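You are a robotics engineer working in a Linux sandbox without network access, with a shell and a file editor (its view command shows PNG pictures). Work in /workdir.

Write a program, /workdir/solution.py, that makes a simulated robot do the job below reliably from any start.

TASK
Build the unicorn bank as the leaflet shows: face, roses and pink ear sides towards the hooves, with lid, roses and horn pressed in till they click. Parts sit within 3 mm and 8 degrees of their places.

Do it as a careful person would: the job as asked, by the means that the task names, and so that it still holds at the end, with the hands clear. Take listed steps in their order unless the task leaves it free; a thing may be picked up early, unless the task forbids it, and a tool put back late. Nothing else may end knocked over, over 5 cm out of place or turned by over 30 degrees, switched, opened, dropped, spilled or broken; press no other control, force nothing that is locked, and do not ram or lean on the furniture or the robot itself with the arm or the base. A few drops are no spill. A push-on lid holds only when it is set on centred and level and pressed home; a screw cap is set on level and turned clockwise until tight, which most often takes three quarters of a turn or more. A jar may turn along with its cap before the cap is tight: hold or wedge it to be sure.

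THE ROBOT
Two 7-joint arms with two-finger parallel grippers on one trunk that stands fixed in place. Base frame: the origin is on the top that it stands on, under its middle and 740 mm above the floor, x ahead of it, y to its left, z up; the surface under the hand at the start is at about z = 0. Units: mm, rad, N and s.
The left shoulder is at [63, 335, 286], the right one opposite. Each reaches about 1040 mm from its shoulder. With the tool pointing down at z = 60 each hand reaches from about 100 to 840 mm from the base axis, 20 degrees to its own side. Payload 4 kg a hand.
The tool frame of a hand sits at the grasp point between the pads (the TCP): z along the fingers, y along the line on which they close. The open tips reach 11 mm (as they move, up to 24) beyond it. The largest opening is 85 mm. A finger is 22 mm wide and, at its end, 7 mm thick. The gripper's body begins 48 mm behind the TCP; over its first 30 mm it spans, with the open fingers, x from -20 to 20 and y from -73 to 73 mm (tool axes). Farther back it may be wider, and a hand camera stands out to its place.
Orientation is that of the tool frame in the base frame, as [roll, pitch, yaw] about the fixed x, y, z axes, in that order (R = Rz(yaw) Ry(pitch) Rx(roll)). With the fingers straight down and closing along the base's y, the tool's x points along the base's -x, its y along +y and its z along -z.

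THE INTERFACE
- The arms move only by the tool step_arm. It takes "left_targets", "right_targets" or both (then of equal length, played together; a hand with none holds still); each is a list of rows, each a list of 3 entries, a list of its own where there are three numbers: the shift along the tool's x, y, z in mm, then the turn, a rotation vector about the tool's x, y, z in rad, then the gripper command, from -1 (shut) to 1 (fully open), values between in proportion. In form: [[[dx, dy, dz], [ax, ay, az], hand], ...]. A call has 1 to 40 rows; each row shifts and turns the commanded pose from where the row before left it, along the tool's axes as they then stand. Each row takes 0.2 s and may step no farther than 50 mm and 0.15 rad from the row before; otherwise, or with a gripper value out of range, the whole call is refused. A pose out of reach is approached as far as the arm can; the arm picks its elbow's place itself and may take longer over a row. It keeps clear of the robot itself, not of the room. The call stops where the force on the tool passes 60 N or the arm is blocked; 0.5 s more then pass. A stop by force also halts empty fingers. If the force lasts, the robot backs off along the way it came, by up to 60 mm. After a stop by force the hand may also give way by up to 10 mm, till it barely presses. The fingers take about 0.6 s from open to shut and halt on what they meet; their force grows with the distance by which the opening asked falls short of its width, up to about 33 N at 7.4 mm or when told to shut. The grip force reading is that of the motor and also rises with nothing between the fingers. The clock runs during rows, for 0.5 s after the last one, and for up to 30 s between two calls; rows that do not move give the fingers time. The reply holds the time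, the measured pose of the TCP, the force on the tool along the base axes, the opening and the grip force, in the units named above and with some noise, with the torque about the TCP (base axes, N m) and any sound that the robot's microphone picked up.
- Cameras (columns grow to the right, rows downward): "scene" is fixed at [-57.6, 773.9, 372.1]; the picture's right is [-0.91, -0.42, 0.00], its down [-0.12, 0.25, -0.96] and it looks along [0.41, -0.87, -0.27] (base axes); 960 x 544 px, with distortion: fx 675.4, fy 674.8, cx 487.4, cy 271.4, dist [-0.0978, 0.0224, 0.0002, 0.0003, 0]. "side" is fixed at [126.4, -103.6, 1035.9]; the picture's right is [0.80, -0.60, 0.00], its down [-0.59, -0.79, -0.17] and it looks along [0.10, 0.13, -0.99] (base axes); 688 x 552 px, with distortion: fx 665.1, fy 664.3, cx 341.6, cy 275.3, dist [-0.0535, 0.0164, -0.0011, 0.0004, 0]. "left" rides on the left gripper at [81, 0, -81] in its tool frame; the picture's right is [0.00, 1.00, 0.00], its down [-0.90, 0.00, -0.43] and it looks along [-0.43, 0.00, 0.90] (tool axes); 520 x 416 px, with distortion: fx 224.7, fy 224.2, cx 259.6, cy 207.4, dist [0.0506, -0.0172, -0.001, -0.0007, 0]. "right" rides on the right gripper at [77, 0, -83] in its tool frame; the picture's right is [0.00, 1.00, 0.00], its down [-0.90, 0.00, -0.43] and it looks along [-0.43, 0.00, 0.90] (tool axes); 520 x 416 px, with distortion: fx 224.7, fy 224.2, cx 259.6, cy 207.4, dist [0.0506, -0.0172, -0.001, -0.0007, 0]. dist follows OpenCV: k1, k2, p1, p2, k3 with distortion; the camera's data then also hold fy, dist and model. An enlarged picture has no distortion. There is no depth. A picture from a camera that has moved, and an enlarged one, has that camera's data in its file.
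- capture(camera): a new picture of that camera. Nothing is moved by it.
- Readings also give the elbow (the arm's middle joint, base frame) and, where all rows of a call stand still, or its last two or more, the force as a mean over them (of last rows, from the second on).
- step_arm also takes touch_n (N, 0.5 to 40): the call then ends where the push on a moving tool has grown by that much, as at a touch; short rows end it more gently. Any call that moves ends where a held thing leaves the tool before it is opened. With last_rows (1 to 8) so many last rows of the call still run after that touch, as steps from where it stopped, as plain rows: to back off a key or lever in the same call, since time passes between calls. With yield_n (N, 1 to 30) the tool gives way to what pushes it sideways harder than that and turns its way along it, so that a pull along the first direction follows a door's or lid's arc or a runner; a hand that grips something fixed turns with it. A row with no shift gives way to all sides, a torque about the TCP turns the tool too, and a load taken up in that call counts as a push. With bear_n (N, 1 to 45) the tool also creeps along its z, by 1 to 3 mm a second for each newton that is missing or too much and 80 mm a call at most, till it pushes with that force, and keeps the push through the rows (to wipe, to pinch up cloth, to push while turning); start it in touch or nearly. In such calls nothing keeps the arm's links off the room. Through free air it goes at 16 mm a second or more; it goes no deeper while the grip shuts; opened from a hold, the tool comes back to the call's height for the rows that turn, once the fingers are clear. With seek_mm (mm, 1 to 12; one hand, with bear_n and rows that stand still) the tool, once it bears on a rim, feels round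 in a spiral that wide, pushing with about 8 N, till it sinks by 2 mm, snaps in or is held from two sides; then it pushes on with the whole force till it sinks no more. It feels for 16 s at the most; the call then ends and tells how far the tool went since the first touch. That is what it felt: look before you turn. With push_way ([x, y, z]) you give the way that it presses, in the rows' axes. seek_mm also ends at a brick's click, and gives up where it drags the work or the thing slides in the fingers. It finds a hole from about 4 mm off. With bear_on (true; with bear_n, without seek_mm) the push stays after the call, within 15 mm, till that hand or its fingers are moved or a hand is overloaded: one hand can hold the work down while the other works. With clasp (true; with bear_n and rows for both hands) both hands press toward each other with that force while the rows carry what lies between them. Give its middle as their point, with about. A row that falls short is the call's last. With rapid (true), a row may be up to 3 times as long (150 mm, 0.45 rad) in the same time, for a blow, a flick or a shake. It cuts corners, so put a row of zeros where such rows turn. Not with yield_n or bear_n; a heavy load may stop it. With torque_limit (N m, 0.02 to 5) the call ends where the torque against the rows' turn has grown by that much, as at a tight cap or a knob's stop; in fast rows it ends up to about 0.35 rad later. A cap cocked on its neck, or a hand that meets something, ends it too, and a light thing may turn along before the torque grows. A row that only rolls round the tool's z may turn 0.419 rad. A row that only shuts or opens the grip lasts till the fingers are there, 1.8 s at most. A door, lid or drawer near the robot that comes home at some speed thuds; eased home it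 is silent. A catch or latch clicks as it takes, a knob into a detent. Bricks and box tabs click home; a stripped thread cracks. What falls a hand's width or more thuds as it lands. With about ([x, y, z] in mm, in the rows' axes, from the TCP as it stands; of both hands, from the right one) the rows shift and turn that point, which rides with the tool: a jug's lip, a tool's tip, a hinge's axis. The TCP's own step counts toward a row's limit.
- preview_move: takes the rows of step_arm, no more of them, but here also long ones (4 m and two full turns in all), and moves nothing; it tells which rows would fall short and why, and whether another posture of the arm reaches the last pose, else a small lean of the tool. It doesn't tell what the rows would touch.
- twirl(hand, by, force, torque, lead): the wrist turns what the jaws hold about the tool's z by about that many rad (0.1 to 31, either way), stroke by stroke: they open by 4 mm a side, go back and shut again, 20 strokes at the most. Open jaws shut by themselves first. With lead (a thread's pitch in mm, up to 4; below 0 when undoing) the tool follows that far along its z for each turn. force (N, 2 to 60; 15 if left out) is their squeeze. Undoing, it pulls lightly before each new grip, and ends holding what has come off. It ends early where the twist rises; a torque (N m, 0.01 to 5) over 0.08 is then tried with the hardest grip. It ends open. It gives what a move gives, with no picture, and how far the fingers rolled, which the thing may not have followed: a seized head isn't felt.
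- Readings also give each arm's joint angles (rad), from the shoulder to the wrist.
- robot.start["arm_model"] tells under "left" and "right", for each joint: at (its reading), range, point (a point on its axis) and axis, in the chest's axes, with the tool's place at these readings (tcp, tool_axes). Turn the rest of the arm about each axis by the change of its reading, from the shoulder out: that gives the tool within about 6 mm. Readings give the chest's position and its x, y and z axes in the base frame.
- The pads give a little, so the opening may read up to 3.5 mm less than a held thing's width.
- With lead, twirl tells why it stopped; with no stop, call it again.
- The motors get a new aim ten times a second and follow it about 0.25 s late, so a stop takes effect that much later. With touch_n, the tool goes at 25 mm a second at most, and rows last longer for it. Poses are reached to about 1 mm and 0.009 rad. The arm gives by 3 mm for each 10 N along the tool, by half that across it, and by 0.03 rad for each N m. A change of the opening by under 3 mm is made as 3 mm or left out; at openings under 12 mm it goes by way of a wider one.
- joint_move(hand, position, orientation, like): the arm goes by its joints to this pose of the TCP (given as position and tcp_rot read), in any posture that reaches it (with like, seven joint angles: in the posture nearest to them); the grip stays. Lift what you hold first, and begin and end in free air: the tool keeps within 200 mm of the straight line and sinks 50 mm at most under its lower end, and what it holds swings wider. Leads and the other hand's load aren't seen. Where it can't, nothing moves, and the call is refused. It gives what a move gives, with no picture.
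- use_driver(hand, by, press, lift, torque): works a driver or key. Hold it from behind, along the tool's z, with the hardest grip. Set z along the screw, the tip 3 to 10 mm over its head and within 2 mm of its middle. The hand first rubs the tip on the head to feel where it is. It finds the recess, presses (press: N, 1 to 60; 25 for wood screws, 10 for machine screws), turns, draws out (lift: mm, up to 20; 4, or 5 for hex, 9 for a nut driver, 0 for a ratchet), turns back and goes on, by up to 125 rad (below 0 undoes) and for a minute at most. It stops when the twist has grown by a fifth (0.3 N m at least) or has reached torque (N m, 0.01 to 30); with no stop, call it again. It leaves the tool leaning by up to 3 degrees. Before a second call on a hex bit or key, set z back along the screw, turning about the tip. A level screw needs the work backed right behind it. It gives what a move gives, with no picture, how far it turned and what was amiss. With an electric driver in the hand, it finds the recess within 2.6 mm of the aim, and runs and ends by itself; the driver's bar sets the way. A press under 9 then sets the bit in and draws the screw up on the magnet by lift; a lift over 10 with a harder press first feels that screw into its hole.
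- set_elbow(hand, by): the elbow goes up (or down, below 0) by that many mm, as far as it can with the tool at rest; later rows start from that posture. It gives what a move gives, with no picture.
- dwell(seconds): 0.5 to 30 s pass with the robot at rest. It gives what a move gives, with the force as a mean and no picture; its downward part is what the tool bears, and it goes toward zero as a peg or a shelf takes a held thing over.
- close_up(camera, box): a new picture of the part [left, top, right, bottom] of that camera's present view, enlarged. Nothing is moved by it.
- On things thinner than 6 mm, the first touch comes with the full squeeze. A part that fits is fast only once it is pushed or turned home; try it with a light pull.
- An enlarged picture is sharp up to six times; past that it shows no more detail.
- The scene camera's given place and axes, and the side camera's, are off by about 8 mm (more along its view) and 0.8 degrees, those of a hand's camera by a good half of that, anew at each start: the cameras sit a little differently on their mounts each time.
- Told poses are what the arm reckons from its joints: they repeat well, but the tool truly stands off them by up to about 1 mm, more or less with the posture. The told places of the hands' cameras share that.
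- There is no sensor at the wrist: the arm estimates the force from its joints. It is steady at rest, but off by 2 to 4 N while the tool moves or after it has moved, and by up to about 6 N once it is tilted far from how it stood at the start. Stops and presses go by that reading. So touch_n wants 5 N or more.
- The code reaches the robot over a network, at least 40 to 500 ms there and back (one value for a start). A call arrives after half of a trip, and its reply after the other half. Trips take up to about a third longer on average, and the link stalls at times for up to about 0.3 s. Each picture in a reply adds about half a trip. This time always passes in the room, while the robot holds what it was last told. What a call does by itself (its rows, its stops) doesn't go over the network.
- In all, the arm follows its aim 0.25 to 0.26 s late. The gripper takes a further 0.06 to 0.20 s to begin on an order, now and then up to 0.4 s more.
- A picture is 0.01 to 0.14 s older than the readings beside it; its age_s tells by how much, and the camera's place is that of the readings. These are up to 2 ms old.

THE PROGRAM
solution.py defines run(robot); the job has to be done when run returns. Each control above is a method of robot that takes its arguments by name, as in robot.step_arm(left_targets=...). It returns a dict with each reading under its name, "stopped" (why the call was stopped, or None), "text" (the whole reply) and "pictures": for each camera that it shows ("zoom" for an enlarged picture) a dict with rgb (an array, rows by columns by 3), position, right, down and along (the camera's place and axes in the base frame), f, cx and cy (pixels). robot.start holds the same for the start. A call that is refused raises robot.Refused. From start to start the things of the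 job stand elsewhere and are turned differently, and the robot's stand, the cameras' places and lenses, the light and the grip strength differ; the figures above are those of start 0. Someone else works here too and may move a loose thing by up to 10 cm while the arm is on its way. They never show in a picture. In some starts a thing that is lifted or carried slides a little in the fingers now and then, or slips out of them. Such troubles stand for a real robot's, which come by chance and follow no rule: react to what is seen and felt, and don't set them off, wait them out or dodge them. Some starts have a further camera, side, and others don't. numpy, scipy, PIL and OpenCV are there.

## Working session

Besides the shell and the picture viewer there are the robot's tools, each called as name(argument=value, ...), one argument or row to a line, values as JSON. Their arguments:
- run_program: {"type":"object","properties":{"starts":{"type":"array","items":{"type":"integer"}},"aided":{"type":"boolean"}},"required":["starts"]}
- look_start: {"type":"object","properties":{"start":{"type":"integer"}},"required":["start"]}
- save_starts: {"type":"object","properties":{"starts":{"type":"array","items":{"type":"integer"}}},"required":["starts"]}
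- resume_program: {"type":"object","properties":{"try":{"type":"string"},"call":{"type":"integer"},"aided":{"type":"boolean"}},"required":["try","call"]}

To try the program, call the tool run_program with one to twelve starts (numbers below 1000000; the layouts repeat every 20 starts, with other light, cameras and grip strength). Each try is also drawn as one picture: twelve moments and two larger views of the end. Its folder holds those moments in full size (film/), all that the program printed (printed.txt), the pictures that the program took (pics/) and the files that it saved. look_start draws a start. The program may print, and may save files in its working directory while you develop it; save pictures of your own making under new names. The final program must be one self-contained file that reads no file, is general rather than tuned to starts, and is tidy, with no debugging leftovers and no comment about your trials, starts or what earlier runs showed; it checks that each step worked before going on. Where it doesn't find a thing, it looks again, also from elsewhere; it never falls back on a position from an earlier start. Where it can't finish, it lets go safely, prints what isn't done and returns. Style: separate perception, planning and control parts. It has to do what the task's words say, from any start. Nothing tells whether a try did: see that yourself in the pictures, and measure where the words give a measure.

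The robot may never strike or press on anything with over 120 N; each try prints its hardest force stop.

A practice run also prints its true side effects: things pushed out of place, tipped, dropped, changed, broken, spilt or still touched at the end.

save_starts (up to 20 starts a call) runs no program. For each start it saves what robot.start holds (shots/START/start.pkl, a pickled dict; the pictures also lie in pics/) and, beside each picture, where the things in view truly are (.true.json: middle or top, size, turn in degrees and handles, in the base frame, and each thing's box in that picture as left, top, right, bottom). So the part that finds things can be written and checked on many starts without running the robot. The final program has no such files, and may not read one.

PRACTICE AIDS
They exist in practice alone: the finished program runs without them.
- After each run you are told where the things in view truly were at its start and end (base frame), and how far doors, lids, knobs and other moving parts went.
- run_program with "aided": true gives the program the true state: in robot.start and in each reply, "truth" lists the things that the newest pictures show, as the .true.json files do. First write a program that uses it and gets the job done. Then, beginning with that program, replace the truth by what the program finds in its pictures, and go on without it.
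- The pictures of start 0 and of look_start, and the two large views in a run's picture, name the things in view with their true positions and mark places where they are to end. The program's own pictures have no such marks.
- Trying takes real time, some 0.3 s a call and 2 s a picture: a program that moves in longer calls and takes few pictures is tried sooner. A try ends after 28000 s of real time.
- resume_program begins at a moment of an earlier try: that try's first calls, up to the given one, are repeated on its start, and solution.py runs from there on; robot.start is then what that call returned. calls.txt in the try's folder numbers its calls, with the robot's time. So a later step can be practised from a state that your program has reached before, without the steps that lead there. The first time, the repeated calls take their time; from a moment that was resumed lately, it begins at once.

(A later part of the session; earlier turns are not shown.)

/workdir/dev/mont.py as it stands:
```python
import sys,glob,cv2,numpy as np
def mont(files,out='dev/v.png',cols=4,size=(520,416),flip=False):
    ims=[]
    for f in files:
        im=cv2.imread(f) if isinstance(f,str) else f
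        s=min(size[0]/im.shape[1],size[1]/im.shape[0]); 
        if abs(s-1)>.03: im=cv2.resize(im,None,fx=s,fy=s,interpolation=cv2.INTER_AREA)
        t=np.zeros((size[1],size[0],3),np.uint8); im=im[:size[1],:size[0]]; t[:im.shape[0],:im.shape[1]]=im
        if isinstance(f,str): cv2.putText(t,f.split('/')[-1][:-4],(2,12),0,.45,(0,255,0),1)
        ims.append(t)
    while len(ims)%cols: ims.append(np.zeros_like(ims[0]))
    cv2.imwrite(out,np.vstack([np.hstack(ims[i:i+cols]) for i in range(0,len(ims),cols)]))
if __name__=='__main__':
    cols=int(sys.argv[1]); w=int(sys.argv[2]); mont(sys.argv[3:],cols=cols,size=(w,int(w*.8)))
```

```bash
cd /workdir && cat src/d_arm.py src/e_routes.py src/f_grasps.py
```

```text
# ======================================================================================
# Planning: the arms' kinematics, and clearance from what stands in the room
# ======================================================================================

def turns(axis, angles):
    """Rotation matrices about one unit axis, for an array of angles."""
    cross = np.cross(np.eye(3), axis)
    angles = np.asarray(angles)[..., None, None]
    return np.eye(3) + np.sin(angles) * cross + (1 - np.cos(angles)) * (cross @ cross)


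def ball_angles(rotations):
    """Both sets of z-y-z angles of each rotation, along a new last but one axis."""
    first = np.arctan2(rotations[..., 1, 2], rotations[..., 0, 2])
    bend = np.arccos(np.clip(rotations[..., 2, 2], -1, 1))
    last = np.arctan2(rotations[..., 2, 1], -rotations[..., 2, 0])
    return wrap(np.stack([np.stack([first, bend, last], -1),
                          np.stack([first + np.pi, -bend, last + np.pi], -1)], -2))


class Arm:
    """An arm's joints.  Postures are solved for a ball shoulder, a hinge and a ball wrist."""

    SWIVELS = np.arange(-75, 76, 15) * DEG      # the elbow's lean from straight up

    def __init__(self, model, chest):
        self.limits = np.array(model["range"])
        self.zero = np.array(model["at"])
        self.points = apply(chest, model["point"])
        self.axes = unit(model["axis"]) @ chest[:3, :3].T
        self.tool = chest @ frame(np.transpose(model["tool_axes"]), model["tcp"])
        links = self.links(np.zeros(7))
        axes = np.einsum("jab,jb->ja", links[:, :3, :3], self.axes)
        self.upright = np.column_stack([np.cross(axes[1], Z), axes[1], Z])
        self.signs = np.sign([axis @ (axes[1] if j % 2 else Z) for j, axis in enumerate(axes)])
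        self.flange = self.upright.T @ (links[6] @ self.tool)[:3, :3]
        self.shoulder = self.points[1]
        self.lengths = norm(np.diff([*self.points[1::2], self.tool[:3, 3]], axis=0))

    def links(self, postures):
        """How each link has moved from the model's posture, as (..., 7, 4, 4)."""
        moved, links = np.eye(4), []
        for point, axis, angle in zip(self.points, self.axes,
                                      np.moveaxis(postures - self.zero, -1, 0)):
            step = np.zeros(np.shape(angle) + (4, 4))
            step[..., :3, :3] = turns(axis, angle)
            step[..., :3, 3] = point - step[..., :3, :3] @ point
            step[..., 3, 3] = 1
            moved = moved @ step
            links.append(moved)
        return np.stack(links, -3)

    def place(self, postures):
        """The tool's poses, and the elbow's and the wrist's places."""
        links = self.links(postures)
        elbow, wrist = (links[..., j, :3, :] @ np.r_[self.points[j], 1] for j in (3, 5))
        return links[..., 6, :, :] @ self.tool, elbow, wrist

    def postures(self, tools):
        """For n tool poses: postures (n, k, 7), their elbows (n, k, 3) and their slack (n, k).

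        Slack is the least distance to a joint's limit, below 0 where there is no such posture.
        """
        upper, fore, hand = self.lengths
        wrists = tools[:, :3, 3] - hand * tools[:, :3, 2]
        span, way = norm(wrists - self.shoulder), unit(wrists - self.shoulder)
        bend = np.arccos(np.clip((span ** 2 - upper ** 2 - fore ** 2) / (2 * upper * fore), -1, 1))
        side = unit(np.cross(Z, way))
        lean = (np.cos(self.SWIVELS)[:, None] * np.cross(way, side)[:, None]
                + np.sin(self.SWIVELS)[:, None] * side[:, None])
        rise = np.arctan2(fore * np.sin(bend), upper + fore * np.cos(bend))[:, None, None]
        along = np.cos(rise) * way[:, None] + np.sin(rise) * lean
        hinge = self.signs[3] * np.cross(lean, way[:, None])
        at_shoulder = self.upright.T @ np.stack([np.cross(hinge, along), hinge, along], -1)
        forearm = at_shoulder @ turns(Y, self.signs[3] * bend)[:, None]
        at_wrist = (np.swapaxes(forearm, -1, -2)
                    @ (self.upright.T @ tools[:, :3, :3] @ self.flange.T)[:, None])
        postures = np.zeros((len(tools), len(self.SWIVELS), 2, 2, 7))
        postures[..., :3] = ball_angles(at_shoulder)[:, :, :, None] * self.signs[:3]
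        postures[..., 3] = bend[:, None, None, None]
        postures[..., 4:] = ball_angles(at_wrist)[:, :, None] * self.signs[4:]
        postures = postures.reshape(len(tools), -1, 7)
        elbows = np.repeat(self.shoulder + upper * along, 4, axis=1)
        return postures, elbows, self.slack(postures)

    def slack(self, postures):
        return np.minimum(postures - self.limits[:, 0], self.limits[:, 1] - postures).min(-1)

    def exact(self, posture, tool):
        """The nearby posture that puts the tool at just that pose."""
        weights = np.array([1, 1, 1, 300, 300, 300])
        for _ in range(4):
            links = self.links(posture)
            axes = np.einsum("jab,jb->ja", links[:, :3, :3], self.axes)
            points = np.einsum("jab,jb->ja", links[:, :3, :3], self.points) + links[:, :3, 3]
            reached = links[6] @ self.tool
            slopes = (np.c_[np.cross(axes, reached[:3, 3] - points), axes] * weights).T
            posture = posture + slopes.T @ np.linalg.solve(
                slopes @ slopes.T + 400 * np.eye(6), difference(reached, tool) * weights)
        return posture


Solid = namedtuple("Solid", "pose half radius")
Solid.__doc__ = "A box about the pose's origin, grown by the radius in its x-y plane."


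def block(width, depth, low, high, at=(0, 0, 0)):
    return Solid(frame(place=np.add(at, Z * (low + high) / 2)),
                 np.array([width, depth, high - low]) / 2, 0.0)


def post(radius, low, high, at=(0, 0, 0)):
    return block(0, 0, low, high, at)._replace(radius=radius)


def placed(pose, solids):
    return [solid._replace(pose=pose @ solid.pose) for solid in solids]


def rod(start, end, radius):
    return placed(axis_frame(start, end - start),
                  [post(radius, -radius, norm(end - start) + radius)])


def boxes_of(solid):
    """The solid's pose, and boxes in it that together cover it."""
    corners = [solid.half + 1.1 * solid.radius * heading(angle * DEG) for angle in (20, 37, 53, 70)]
    return solid.pose, [np.array([-corner, corner]) for corner in corners[:4 if solid.radius else 1]]


PEG_SHAPE = [post(2.75, -PEG_LENGTH, 0)]
BOARD_SHAPE = [block(BOARD_SIZE, BOARD_SIZE, 0, BOARD_TOP)]
SHAPES = {
    "cup": [post(CUP_FOOT, 0, FOOT_HEIGHT), post(CUP_OUTER, 0, CUP_HEIGHT)]
           + [post(HOOF_RADIUS, 0, HOOF_HEIGHT + 2, hoof) for hoof in HOOVES],
    "sleeve": [post(SLEEVE_OUTER, -SLEEVE_HEIGHT, 0)],
    "lid": [post(LID_RADIUS, -LID_DEPTH, 0), block(*MANE_SIZE[:2], 0, MANE_SIZE[2], MANE_FOOT)],
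    "rose": PEG_SHAPE + [post(9.5, 0, 5.5), post(10.5, 5.5, 16)],
    "horn": PEG_SHAPE + [post(10.5, 0, 19), post(9.2, 19, 30), post(7, 30, 44), post(4, 44, 60)],
    "ear": [block(EAR_TAB[0], EAR_THICKNESS, -EAR_TAB[1], 0), block(25, EAR_THICKNESS, 0, 27),
            block(17, EAR_THICKNESS, 27, 41)],
    "board": BOARD_SHAPE,
    "rack": BOARD_SHAPE + [block(*size, 0, RACK_TOP, at) for size, at in RACK_BLOCKS],
    "leaflet": [block(LEAFLET_WIDTH, 130, 0, 100, Y * 130)] + placed(
        frame(turn(X * LEAFLET_SLOPE)),
        [block(LEAFLET_WIDTH + 20, LEAFLET_LENGTH, -40, 4, Y * LEAFLET_LENGTH / 2)]),
}
# The table, the trunk, and the bounds that keep the arms off the walls and the shelf ahead.
SURROUNDINGS = [block(4000, 4000, -200, 0), block(195, 90, 0, 135), post(45, 0, 1100, X * -20),
                block(4000, 200, 0, 1500, Y * -665), block(200, 4000, 0, 1500, X * 780),
                block(400, 4000, 595, 690, X * 625), block(400, 4000, 510, 690, X * 730)]

# The gripper behind its fingers, as spheres (x, y, z, radius) with a margin.
HAND_BODY = np.array(
    [(x, y, -70, 22) for x in (-4, 4) for y in (-53, -26, 0, 26, 53)]
    + [(0, y, -92, 26) for y in (-35, 0, 35)] + [(0, 0, z, 46) for z in range(-135, -320, -30)]
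    + [(82, 0, -99, 32), (50, 0, -108, 22)] + [(62, y, -153, 25) for y in (-28, 0, 28)]
    + [(-46, y, z, 17) for y in (-9, 9) for z in (-95, -112)], float)


def finger_points(opening):
    """Points on both fingers, as spheres without a radius."""
    counts = [(5, 2, 8), (3, 2, 6), (3, 4, 3)] * 2
    return as_spheres(np.vstack([grid(*map(np.linspace, *box, count))
                                 for box, count in zip(finger_boxes(opening), counts)]))


def as_spheres(points, radius=0.0):
    return np.concatenate([points, np.full_like(points[..., :1], radius)], -1)


def surface_points(solids):
    """A few points on the edges of some solids."""
    ring = circle(1, count=12)
    return np.vstack([apply(solid.pose, np.sign(ring + 1e-3) * solid.half * [1, 1, 0]
                            + ring * solid.radius + Z * side * solid.half[2])
                      for solid in solids for side in (-1, 0, 1)])


def carried(tools, spheres):
    """Spheres of the tool's frame at each of n tool poses, as (n, m, 4)."""
    moved = np.empty((len(tools), *spheres.shape))
    moved[..., :3] = spheres[:, :3] @ np.swapaxes(tools[:, :3, :3], 1, 2) + tools[:, None, :3, 3]
    moved[..., 3] = spheres[:, 3]
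    return moved


def gaps(spheres, solids, enough=40.0):
    """Each sphere's distance from the nearest solid, up to a distance that is enough."""
    points, radii = spheres[..., :3].reshape(-1, 3).astype(np.float32), spheres[..., 3].ravel()
    least = np.full(len(points), enough)
    low, high = points.min(0), points.max(0)
    for solid in solids:
        axes, centre = solid.pose[:3, :3], solid.pose[:3, 3]
        span = np.abs(axes) @ (solid.half + [solid.radius, solid.radius, 0])
        if np.max(np.maximum(low - centre, centre - high) - span) > enough + radii.max():
            continue
        x, y, z = (np.abs((points - np.float32(centre)) @ np.float32(axes))
                   - np.float32(solid.half)).T
        flat = outside(x, y) - solid.radius
        least = np.minimum(least, outside(flat, z) - radii)
    return least.reshape(spheres.shape[:-1])


def outside(a, b):
    """The signed distance from a corner, given those from its two sides."""
    return np.sqrt(np.maximum(a, 0) ** 2 + np.maximum(b, 0) ** 2) + np.minimum(np.maximum(a, b), 0)


def line_of(start, end, shares, radius):
    """Spheres at some shares of the way between two arrays of points."""
    start, end = np.broadcast_arrays(start, end)
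    shares = np.array(shares)[:, None]
    return as_spheres(start[..., None, :] * (1 - shares) + end[..., None, :] * shares, radius)


def limb_spheres(arm, elbows, wrists):
    return np.concatenate([line_of(arm.shoulder, elbows, (0.5, 0.75, 1), 62),
                           line_of(elbows, wrists, (0.25, 0.5, 0.75, 1), 56)], -2)


def column_of(arm):
    return [post(62, 0, arm.shoulder[2] + 55, arm.points[0] * [1, 1, 0])]


def arm_solids(arm, posture):
    """An arm as it stands, for the other one to keep clear of."""
    tool, elbow, wrist = arm.place(posture)
    return (column_of(arm) + rod(arm.shoulder, elbow, 70) + rod(elbow, wrist, 65)
            + placed(tool, [post(62, -320, -100), post(115, -175, -45), post(80, -45, 35)]))


def kind_of(name):
    return "rose" if name in ROSE_HOLES else "ear" if name in EAR_SLOTS else name


class Room:
    """Where the things were last seen, and which of them are built in."""

    def __init__(self):
        self.poses = {}
        self.built = []

    def solids(self, without=()):
        return SURROUNDINGS + [solid for name, pose in self.poses.items() if name not in without
                               for solid in placed(pose, SHAPES[kind_of(name)])]
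# ======================================================================================
# Planning: where a hand can work, and how it gets there
# ======================================================================================

def raised(tools, height):
    tools = np.array(tools)
    tools[..., 2, 3] += height
    return tools


def hand_costs(tools, opening, solids, lift):
    """The cost of tight places for a hand that comes straight down on each tool pose."""
    costs = np.zeros(len(tools))
    for spheres, heights, weight in ((HAND_BODY, (0, lift / 2, lift), 4.0),
                                     (finger_points(opening), (0, 5, 12, 24, 45), 2.0)):
        fit = np.isfinite(costs)
        if not fit.any():
            break
        least = np.min([gaps(carried(raised(tools[fit], height), spheres), solids, 10).min(1)
                        for height in heights], axis=0)
        costs[fit] += np.where(least > 0, weight / (np.abs(least) + 0.7), np.inf)
    return costs


def posture_costs(arm, tools, solids, lift):
    """For each tool pose: the postures at that height above it, and what working so costs."""
    costs, ends = np.repeat(0.8 * arm.SWIVELS ** 2, 4), []
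    for height in (0, lift):
        poses = raised(tools, height)
        postures, elbows, slack = arm.postures(poses)
        wrists = poses[:, None, :3, 3] - arm.lengths[2] * poses[:, None, :3, 2]
        clear = gaps(limb_spheres(arm, elbows[:, ::4], wrists), solids).min(-1).repeat(4, 1)
        slack = np.minimum(slack, np.minimum(postures[..., 3] - 0.3, np.abs(postures[..., 5])))
        costs = costs + np.where((slack > 0.06) & (clear > 0),
                                 0.1 / (np.abs(slack) + 1e-3) + 6 / (np.abs(clear) + 10), np.inf)
        ends.append(postures)
    return ends[1], np.where(np.abs(ends[1] - ends[0]).max(-1) < 0.9, costs, np.inf)


def site_costs(arm, tools, opening, solids, lift):
    """What it costs this arm to work at each tool pose; infinite where it can't."""
    costs = posture_costs(arm, tools, solids, lift)[1].min(1)
    fit = np.isfinite(costs)
    if fit.any():
        costs[fit] += hand_costs(tools[fit], opening, solids + column_of(arm), lift)
    return costs


def stride(a, b):
    """How far apart two postures are; a roll of the wrist counts for little."""
    return norm((a - b) * [1, 1.5, 0.7, 1.5, 0.7, 1, 0.3])


class Router:
    """Finds a chain of postures between which an arm can move by its joints."""

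    def __init__(self, arm, solids, opening, load):
        self.arm, self.solids = arm, solids
        tips = grid((0,), (-opening / 2 - 5, opening / 2 + 5), (-30, -10, 10))
        self.spheres = np.vstack([HAND_BODY + [0, 0, 0, 8], as_spheres(tips, 30),
                                  as_spheres(np.reshape(load, (-1, 3)), 15)])

    def clearance(self, postures):
        tools, elbows, wrists = self.arm.place(postures)
        hand = carried(tools, self.spheres)
        upper_arm = line_of(self.arm.shoulder, elbows, np.linspace(0, 1, 7), 55)
        own = norm(hand[:, None, :, :3] - upper_arm[:, :, None, :3]) - hand[:, None, :, 3] - 55
        return np.min([gaps(hand, self.solids + column_of(self.arm)).min(1), own.min((1, 2)),
                       gaps(limb_spheres(self.arm, elbows, wrists), self.solids).min(1)], axis=0)

    def passable(self, a, b):
        """Whether the straight move is clear, or at least no tighter than its ends."""
        postures = np.linspace(a, b, int(np.abs(a - b).max() / 0.05) + 3)
        clear = self.clearance(postures)
        shares = np.linspace(0, 1, len(postures))
        return np.all(clear >= np.minimum(clear[0], 0) * (1 - shares)
                      + np.minimum(clear[-1], 0) * shares - 1)

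    def detours(self, start, goal):
        """Postures to go by: above and behind the direct way, and in front of the shoulder."""
        direct = np.linspace(start, goal, 4)
        tools = self.arm.place(direct)[0]
        front = self.arm.shoulder * [1, 0.7, 0] + [230, 0, 320]
        stops = [(posture, shifted(tool, shift)) for posture, tool in zip(direct, tools)
                 for shift in ((0, 0, 70), (0, 0, 170), (80, 0, 110), (-70, 0, 10), (-80, 0, 110),
                               (-150, 0, 60))]
        stops += [(posture, frame(turn(Z * yaw) @ DOWN, front)) for posture in (start, goal)
                  for yaw in np.arange(4) * np.pi / 2]
        postures, _, slack = self.arm.postures(np.array([tool for _, tool in stops]))
        strides = stride(postures, np.array([near for near, _ in stops])[:, None])
        best = np.where(slack > 0.1, strides, np.inf).argmin(1)
        postures = postures[np.arange(len(stops)), best]
        return postures[(self.arm.slack(postures) > 0.1) & (self.clearance(postures) > 0)]

    def route(self, start, goal):
        """The postures after the start, or None."""
        if self.passable(start, goal):
            return self.in_legs([start, goal])
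        nodes = [start, goal, *self.detours(start, goal)]
        queue, reached = [(0.0, 0.0, [0])], set()
        while queue:
            _, length, path = heapq.heappop(queue)
            if path[-1] in reached or len(path) > 1 and not self.passable(nodes[path[-2]],
                                                                          nodes[path[-1]]):
                continue
            if path[-1] == 1:
                return self.in_legs([nodes[index] for index in path])
            reached.add(path[-1])
            for index, node in enumerate(nodes):
                so_far = length + stride(nodes[path[-1]], node) + 0.3
                heapq.heappush(queue, (so_far + stride(node, goal), so_far, path + [index]))
        return None

    def in_legs(self, postures):
        """Halve the moves on which the tool would swing wide or sink."""
        legs = []
        for a, b in zip(postures, postures[1:]):
            places = self.arm.place(np.linspace(a, b, 9))[0][:, :3, 3]
            swings = norm(places - np.linspace(places[0], places[-1], 9)).max() > 110
            sinks = places[:, 2].min() < places[[0, -1], 2].min() - 25
            legs += self.in_legs([a, (a + b) / 2, b]) if swings or sinks else [b]
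        return legs


def routes_to(router, start, tools, costs, opening, lift, near):
    """The best of some tool poses, each with a route to the height above it.

    From there the arm can come straight down on the pose with its fingers at that opening.
    """
    arm, solids = router.arm, router.solids
    postures, working = posture_costs(arm, tools, solids, lift)
    working = working + 0.35 * stride(postures, start)
    costs = costs + working.min(1)
    fit = np.isfinite(costs)
    if fit.any():
        costs[fit] += hand_costs(tools[fit], opening, near + column_of(arm), lift)
    for index in costs.argsort()[:6]:
        for choice in working[index].argsort()[:2]:
            if np.isfinite(costs[index] + working[index, choice]):
                goal = arm.exact(postures[index, choice], raised(tools[index], lift))
                route = router.route(start, goal)
                if route:
                    yield tools[index], route
# ======================================================================================
# Planning: viewpoints and grasps
# ======================================================================================

def tilted_tools(yaws, tilts):
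    """Tool orientations, by degrees of yaw and of tilt towards the camera's side."""
    return np.array([turn(Z * yaw * DEG) @ turn(Y * tilt * DEG) @ DOWN
                     for yaw in yaws for tilt in tilts])


def viewpoints(camera, point, span):
    """Tool poses from which the camera has the point that far off, clear of the fingers."""
    mark = camera.mount[:3, 3] + span * unit(Z - 0.2 * X)
    return np.array([frame(rotation, point - rotation @ mark)
                     for rotation in tilted_tools(range(0, 360, 20), range(-45, 46, 15))])


def sight_lines(camera, tools, point):
    return unit((tools @ camera.mount)[:, :3, 3] - point)


def blocked_sight(camera, tools, point, solids):
    """A cost for the tool poses from which something stands before the point."""
    lines = point + sight_lines(camera, tools, point)[:, None] * np.arange(22, 130, 8)[:, None]
    return np.clip(1 - gaps(as_spheres(lines), solids).min(1) / 12, 0, 1) * 4


def pinch(point, pointing, closing, depth, width, offset=0.0):
    """The tool pose at which the pads hold a point, so far from their tips and middles."""
    across = np.cross(closing, pointing)
    return frame(np.column_stack([across, closing, pointing]),
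                 point + pointing * (depth - fingertip(width)) - across * offset)


def sleeve_grasps():
    """Pinches on the wall, by preference upright and with a cheek towards the camera."""
    for angle, side, tilt in grid(np.arange(0, 360, 15) * DEG, (-1, 1), (-20 * DEG, 0, 20 * DEG)):
        closing = side * heading(angle)
        grasp = pinch(47.0 * heading(angle), turn(closing * tilt) @ -Z, closing, 13.0, 4.0)
        camera = apply(grasp, 80 * X) * [1, 1, 0]
        yield grasp, 2 * abs(tilt) + 1.5 * (angle_between(camera, -Y) > 60 * DEG)


def lid_grasps():
    """Pinches on the mane's sides, by preference upright and with the holes in sight."""
    for side, tilt in grid((-1, 1), np.arange(-60, 61, 15) * DEG):
        pointing = turn(X * tilt) @ -Z
        depth = (12.0 - 0.5 * PAD_WIDTH * abs(np.sin(tilt))) / np.cos(tilt)
        grasp = pinch(MANE_FOOT + 15.5 * Z, pointing, side * X, depth, MANE_SIZE[0])
        yield grasp, 1.5 * tilt ** 2 + 0.4 * (grasp[1, 0] > 0)


def peg_pinch(roll, slant, side, height, reach):
    """A pinch across a turned body that slants in from its top; side 1 has the camera at the peg.

    The middle of the fingertips lies at that height and that far past the body's axis.
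    """
    pointing = np.sin(slant) * heading(roll) - np.cos(slant) * Z
    closing = side * heading(roll + np.pi / 2)
    return pinch(reach * heading(roll) + height * Z, pointing, closing, 0.0, 19.0)
```

```bash
cd /workdir && cat src/g_control.py dev/h0.py dev/lib.py
```

```text
# ======================================================================================
# Control
# ======================================================================================

class Rig:
    """The robot: its newest readings and its two hands."""

    def __init__(self, robot):
        self.robot = robot
        self.readings = dict(robot.start)
        self.hands = [Hand(self, side) for side in ("left", "right")]

    def call(self, control, **arguments):
        reply = getattr(self.robot, control)(**arguments)
        self.readings.update(reply)
        return reply


class Hand:
    """One arm with its gripper and its camera."""

    def __init__(self, rig, side):
        self.rig, self.side = rig, side
        start = rig.readings
        chest = frame(np.transpose(start["chest axes"]), start["chest position"])
        self.arm = Arm(start["arm_model"][side], chest)
        self.camera = Camera(start["pictures"][side], self.pose)
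        self.aim = self.pose            # the commanded pose, from which rows count
        self.asked = self.opening       # the commanded opening
        self.held = None                # the name of the part in the fingers
        self.grip = None                # that part's pose in the tool's frame

    def reading(self, name):
        return np.array(self.rig.readings[f"{self.side}_{name}"], float)

    @property
    def pose(self):
        return frame(Rotation.from_euler("xyz", self.reading("tcp_rot")).as_matrix(),
                     self.reading("position"))

    @property
    def opening(self):
        return float(self.reading("grip_width"))

    @property
    def force(self):
        return self.reading("wrist_force")

    @property
    def posture(self):
        return self.reading("joint angles")

    @property
    def other(self):
        return next(hand for hand in self.rig.hands if hand is not self)

    def play(self, steps, **options):
        """Run rows of (shift, turn) at the commanded opening."""
        command = float(np.clip(2 * self.asked / MAX_OPENING - 1, -1, 1))
        rows = [[list(map(float, shift)), list(map(float, spin)), command] for shift, spin in steps]
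        return self.rig.call("step_arm", **{f"{self.side}_targets": rows}, **options)

    def move(self, goal, pace=30.0, **options):
        """Go straight to a pose by so many mm a row; tells whether nothing stopped the hand."""
        way = difference(self.aim, goal)
        count = int(min(40, max(norm(way[:3]) / pace, norm(way[3:]) / 0.1) + 1))
        spin = self.aim[:3, :3].T @ way[3:] / count
        steps = [((self.aim[:3, :3] @ turn(spin * row)).T @ way[:3] / count, spin)
                 for row in range(count)]
        stopped = self.play(steps, **options)["stopped"]
        self.aim = self.pose if stopped else goal
        return not stopped

    def shift(self, way, pace=30.0, **options):
        return self.move(shifted(self.aim, way), pace, **options)

    def rest(self, rows=3, **options):
        return self.play([((0, 0, 0), (0, 0, 0))] * rows, **options)

    def set_opening(self, opening):
        self.asked = opening
        self.rest(1)

    def swing_to(self, posture, pose=None):
        """Move by the joints; a move that is refused is tried in halves."""
        pose = self.arm.place(posture)[0] if pose is None else pose
        try:
            reply = self.rig.call(
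                "joint_move", hand=self.side, position=pose[:3, 3].tolist(), like=posture.tolist(),
                orientation=Rotation.from_matrix(pose[:3, :3]).as_euler("xyz").tolist())
        except self.rig.robot.Refused:
            if stride(self.posture, posture) < 0.3:
                raise
            self.swing_to((self.posture + posture) / 2)
            return self.swing_to(posture, pose)
        self.aim = self.pose if reply["stopped"] else pose
        if reply["stopped"]:
            raise Trouble(f"the {self.side} arm stopped on its way: {reply['stopped']}")

    def follow(self, route, goal):
        """Go through a chain of postures, the last of which is at the goal."""
        for posture in route[:-1]:
            self.swing_to(posture)
        self.swing_to(route[-1], goal)

    def picture(self, box, of=None):
        """An enlarged picture; what the hand holds blocks it, unless it is a picture of that."""
        reply = self.rig.call("close_up", camera=self.side, box=box)
        blockers = [(hand.pose, finger_boxes(hand.opening)) for hand in self.rig.hands]
        if self.held not in (None, of):
            blockers += map(boxes_of, placed(self.pose @ self.grip, SHAPES[kind_of(self.held)]))
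        return View(reply["pictures"]["zoom"], self.camera, blockers)

    def look_at(self, point, radius, of=None):
        """A picture of a ball round that point."""
        axes = (self.pose @ self.camera.mount)[:3, :3]
        return self.picture(self.camera.box(self.pose, circle(radius, count=8) @ axes.T + point), of)

    def obstacles(self, room, without=()):
        return room.solids((self.held, *without)) + arm_solids(self.other.arm, self.other.posture)

    def travel(self, room, tools, costs=0.0, lift=0.0, opening=None, among=()):
        """Go to the height above the best of some tool poses, and return that pose.

        The fingers may come down among the named things.
        """
        load = [] if self.held is None else \
            apply(self.grip, surface_points(SHAPES[kind_of(self.held)]))
        router = Router(self.arm, self.obstacles(room), self.opening, load)
        for _ in range(3):
            start = self.posture
            for tool, route in routes_to(router, start, tools, costs, opening or self.opening,
                                         lift, self.obstacles(room, among)):
                try:
                    self.follow(route, raised(tool, lift))
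                    return tool
                except self.rig.robot.Refused:
                    if stride(start, self.posture) > 0.05:
                        break
            else:
                break
        raise Trouble(f"no clear way for the {self.side} hand")

    def line_up(self, goal, height):
        """Come down to a height above a pose, and take out what the joints leave off."""
        goal, offset = raised(goal, height), np.zeros(6)
        for _ in range(3):
            self.move(raised(nudged(goal, offset), 10))
            self.shift(-10 * Z, pace=2.5)
            error = difference(self.pose, goal)
            if norm(error[:2]) < 0.3 and norm(error[3:]) < 0.006:
                break
            offset += error * 0.9
import pickle,time
np.set_printoptions(precision=3,suppress=True,linewidth=170)
def pp(T): return f'{T[:3,3].round(2)} yaw {np.degrees(yaw_of(T)):.1f} tilt {np.degrees(angle_between(T[:3,2],Z)):.1f}'
LOG=[];N=[0]
_call=Rig.call
def call(self,control,**k):
    try: r=_call(self,control,**k)
    except self.robot.Refused as e: print('   refused',control,str(e)[:60]);raise
    N[0]+=1
    extra=[l for l in r['text'].split('\n') if not l.startswith(('time','left_','right_','chest','stops so','left joints','right joints'))]
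    if control!='close_up' and extra: print('   #',N[0],control,extra)
    return r
Rig.call=call
_pic=Hand.picture
def pic(self,box,of=None):
    v=_pic(self,box,of);LOG.append((N[0],self.side,self.camera.correction,v.blockers,self.pose,self.opening));pickle.dump(LOG,open('log.pkl','wb'));return v
Hand.picture=pic
_rt=routes_to
def routes_to(*a):
    pickle.dump((a[0].arm.__dict__,[tuple(s) for s in a[0].solids],a[0].spheres,a[1:6],[tuple(s) for s in a[6]]),open('route.pkl','wb'))
    return _rt(*a)
def grasp_plan(hand,room,name,gr,goal,opening,among):
    G=np.array([g for g,_ in gr]);c=np.array([c for _,c in gr])
    c=c+site_costs(hand.arm,goal@G,12,hand.obstacles(room,(name,*among)),100)
    return G,c
def setup(robot):
    rig=Rig(robot);room=Room();left,right=rig.hands
    room.poses['leaflet']=level_frame((420,50,0),-np.pi/2);V=[]
    for hand,y in((right,-250),(left,80),(left,300)):
        yaws=np.arange(-30,31,10);hand.travel(room,np.array([frame(R,(310,y,380)) for R in tilted_tools(yaws,[0])]),np.abs(yaws)/30)
        V+=[hand.picture(b) for b in ([0,0,310,248],[210,0,520,248])]
    right.travel(room,np.array([frame(R,(300,-420,400)) for R in tilted_tools(range(0,360,30),[0])]))
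    P=room.poses;P.update(find_boards(V));P['leaflet']=find_leaflet(V)
    P['cup']=best_fit(map(find_cup,V[2:])).pose;P['lid']=best_fit(find_lid(v,frame(place=(0,0,20))) for v in V[2:]).pose;P['sleeve']=best_fit(find_sleeve(v,P['cup']) for v in V[2:]).pose
    for n in EAR_STANDS: P[n]=P['rack']@frame(place=EAR_STANDS[n])
    for k in P: print(k,pp(P[k]))
    return rig,room,V
def calib(hand,room):
    P=room.poses;S=[];used=[]
    for span in(190,150,190,150,170):
        p=P['lid'][:3,3];T=viewpoints(hand.camera,p,span);sl=sight_lines(hand.camera,T,p)
        c=blocked_sight(hand.camera,T,p,room.solids(['lid']))+8*np.maximum(angle_between(sl,Z)-35*DEG,0)
        for u in used: c=c+3*np.maximum(0,45*DEG-angle_between(T[:,:3,2],u[:3,2]))+2*np.maximum(0,60*DEG-angle_between(T[:,:3,1],u[:3,1]))
        used.append(hand.travel(room,T,c));v=hand.look_at(p,62);f=find_lid(v,P['lid']);print('lid',N[0],pp(f.pose),round(f.support,2));P['lid']=f.pose;S.append((v.told,inverse(v.pose)@f.pose))
    P['lid']=calibrate(hand.camera,S);print('calibrated',pp(P['lid']),difference(np.eye(4),hand.camera.correction))
def save_state(rig,room):
    pickle.dump((N[0],{k:v.copy() for k,v in room.poses.items()},list(room.built),[(h.camera.correction,h.camera.calibrated,h.aim,h.asked,h.held,h.grip) for h in rig.hands]),open(f'state{N[0]}.pkl','wb'))
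def resumed(robot,s):
    d=pickle.load(open(f'/workdir/shots/{s}/start.pkl','rb'));now=dict(robot.start)
    class R:
        start=d
    rig=Rig(R);rig.robot=robot;rig.readings.update(now)
    for h in rig.hands: h.aim=h.pose;h.asked=h.opening
    return rig,Room()
def load_state(rig,room,f):
    N[0],room.poses,room.built,H=pickle.load(open(f,'rb'))
    for h,x in zip(rig.hands,H): h.camera.correction,h.camera.calibrated,h.aim,h.asked,h.held,h.grip=x
def sq(m,s):
    S=np.diag([s,1,1,1.])
    return lambda view,pose:[Contour(c.points*[s,1,1],c.normals,c.kind) for c in m(view,pose@S)]
def inspect(hand,room,name,model,radius,mid,span=130,n=2):
    P=room.poses;vs=[]
    for i in range(n):
        p=apply(P[name],mid*Z);T=viewpoints(hand.camera,p,span);sl=sight_lines(hand.camera,T,p)
        c=blocked_sight(hand.camera,T,p,room.solids([name]))+2*np.abs(sl@P[name][:3,2])
        for v in vs: c=c+5*np.maximum(0,60*DEG-angle_between(sl,v.eye-p))
        hand.travel(room,T,c);vs.append(hand.look_at(p,radius));f=fit_outline(model,P[name],vs,(3,2,1,.6,.6))
        P[name]=f.pose;print(name,N[0],f.pose[:3,3],f.pose[:3,2],round(f.support,2))
    return vs
def find_peg(hand,room,name,near):
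    p=np.array(near,float);T=viewpoints(hand.camera,p,170);sl=sight_lines(hand.camera,T,p)
    hand.travel(room,T,blocked_sight(hand.camera,T,p,room.solids())+3*angle_between(sl,Z));v=hand.look_at(p,45)
    f=best_fit(fit_peg_part(v,name,b) for b in peg_blobs(v,name));print(name,N[0],f.pose[:3,3],f.pose[:3,2],round(f.support,2));room.poses[name]=f.pose
def see_lid(hand,room,filled=()):
    P=room.poses;p=P['lid'][:3,3];T=viewpoints(hand.camera,p,170);sl=sight_lines(hand.camera,T,p)
    hand.travel(room,T,3*angle_between(sl,Z));v=hand.look_at(p,62);f=fit_outline(lid_model(filled),P['lid'],[v],(4,2,1,.6,.6));print('lid',N[0],pp(f.pose),round(f.support,2));P['lid']=f.pose
    P['sleeve']=raised(f.pose,-4);P['cup']=raised(f.pose,-93)
    return v

def inhand(hand,model,width,mid,r):
    T=hand.pose@hand.grip;v=hand.look_at(apply(T,mid*Z),r,hand.held);f=fit_outline(squeezed(model,hand.pose,min(1,hand.opening/width)),T,[v],(3,2,1.5,1,.6,.6,.6));g=inverse(T)@f.pose
    print('in hand',N[0],hand.opening,hand.reading('finger_force'),g[:3,3],g[:3,2],round(f.support,2));hand.grip=inverse(hand.pose)@f.pose
def press(hand,room,name,top,limit=25):
    P=room.poses;hand.set_opening(0);T=np.array([frame(R,apply(P['lid'],SEATS[name]+Z*(top+fingertip(0)))) for R in tilted_tools(range(0,360,15),[0])])
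    tool=hand.travel(room,T,0,50,0,['lid','sleeve','cup',name]);hand.move(raised(tool,8));hand.rest(3);print(hand.force)
    for i in range(16):
        hand.shift(-1.5*Z,1);r=hand.rest(3);print(N[0],round(hand.pose[2,3]-fingertip(0)-P['lid'][2,3],2),hand.force,r.get('heard'))
        if hand.force[2]>limit: break
    hand.shift(50*Z);hand.set_opening(85)
import glob,sys,pickle,json,os
_ns=globals()
for _f in sorted(glob.glob('/workdir/src/[a-y]_*.py')): exec(compile(open(_f).read(),_f,'exec'),_ns)
sys.path.insert(0,'/workdir/dev')
from mont import mont
def tool_of(r,h): return frame(Rotation.from_euler('xyz',r[h+'_tcp_rot']).as_matrix(),r[h+'_position'])
def cams(s):
    d=pickle.load(open(f'/workdir/shots/{s}/start.pkl','rb'))
    return {h:Camera(d['pictures'][h],tool_of(d,h)) for h in('left','right')}
def truth(s):
    T={}
    for f in glob.glob(f'/workdir/shots/{s%20}/pics/*.true.json'):
        for t in json.load(open(f))['things']: T[(t['name'],tuple(t['centre']))]=t
    return list(T.values())
def true(s,name): return [t for t in truth(s) if name in t['name'] and 'board' not in t['name'].replace(name,'')]
def draw(view,items,k=1):
    im=np.clip(view.rgb[...,::-1],0,255).astype(np.uint8).copy()
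    if k!=1: im=cv2.resize(im,None,fx=k,fy=k,interpolation=cv2.INTER_CUBIC)
    for model,pose in items:
        for o in model(view,pose):
            P=apply(pose,o.points);u=(view.project(P)+.5)*k-.5
            for (a,b),s in zip(u,view.sees(P)):
                if 0<=a<im.shape[1]-1 and 0<=b<im.shape[0]-1: im[int(round(b)),int(round(a))]=(0,255,0) if s else (0,0,255)
    return im
def pp(T): return f'{T[:3,3].round(2)} yaw {np.degrees(yaw_of(T)):.1f} tilt {np.degrees(angle_between(T[:3,2],Z)):.1f}'
np.set_printoptions(precision=3,suppress=True,linewidth=170)
SURVEYS={int(f.split('start')[1].split('/')[0]):f for f in sorted(glob.glob('/workdir/runs/0[01][09]_start*/survey.pkl'))}
def survey(s):
    C=cams(s);L=pickle.load(open(SURVEYS[s],'rb'))
    return [(l[0],l[1],View(l[2],C[l[1]],[(t,finger_boxes(o)) for t,o in l[3]]),l[4] if len(l)>4 else None) for l in L]
def tpose(t): return level_frame(t['centre'],t['yaw']*DEG)
def run_views(run):
    """views of a run by call number"""
    s=int(run.split('start')[1].split('/')[0]);LOG=pickle.load(open(run+'/log.pkl','rb'));files=sorted(glob.glob(run+'/pics/*_zoom.png'))[-len(LOG):];out={}
    def pic(f):
        d=json.load(open(f[:-4]+'.json'));d=d.get('camera',d);d['rgb']=cv2.imread(f)[...,::-1];return d
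    import copy
    C={}
    for h in('left','right'):
        p=pic(run+f'/pics/000_{h}.png') if os.path.exists(run+f'/pics/000_{h}.png') else pickle.load(open(f'/workdir/shots/{s}/start.pkl','rb'))['pictures'][h];C[h]=Camera(p,np.eye(4))
    for l,f in zip(LOG,files):
        c=copy.copy(C[l[1]]);c.correction=l[2];c.calibrated=not np.allclose(l[2],np.eye(4));v=View(pic(f),c,[]);v.blockers=l[3];v.tool=l[4];v.opening=l[5];v.file=f;v.side=l[1];c.told=inverse(l[4])@v.told;out[l[0]]=v
    return out
```

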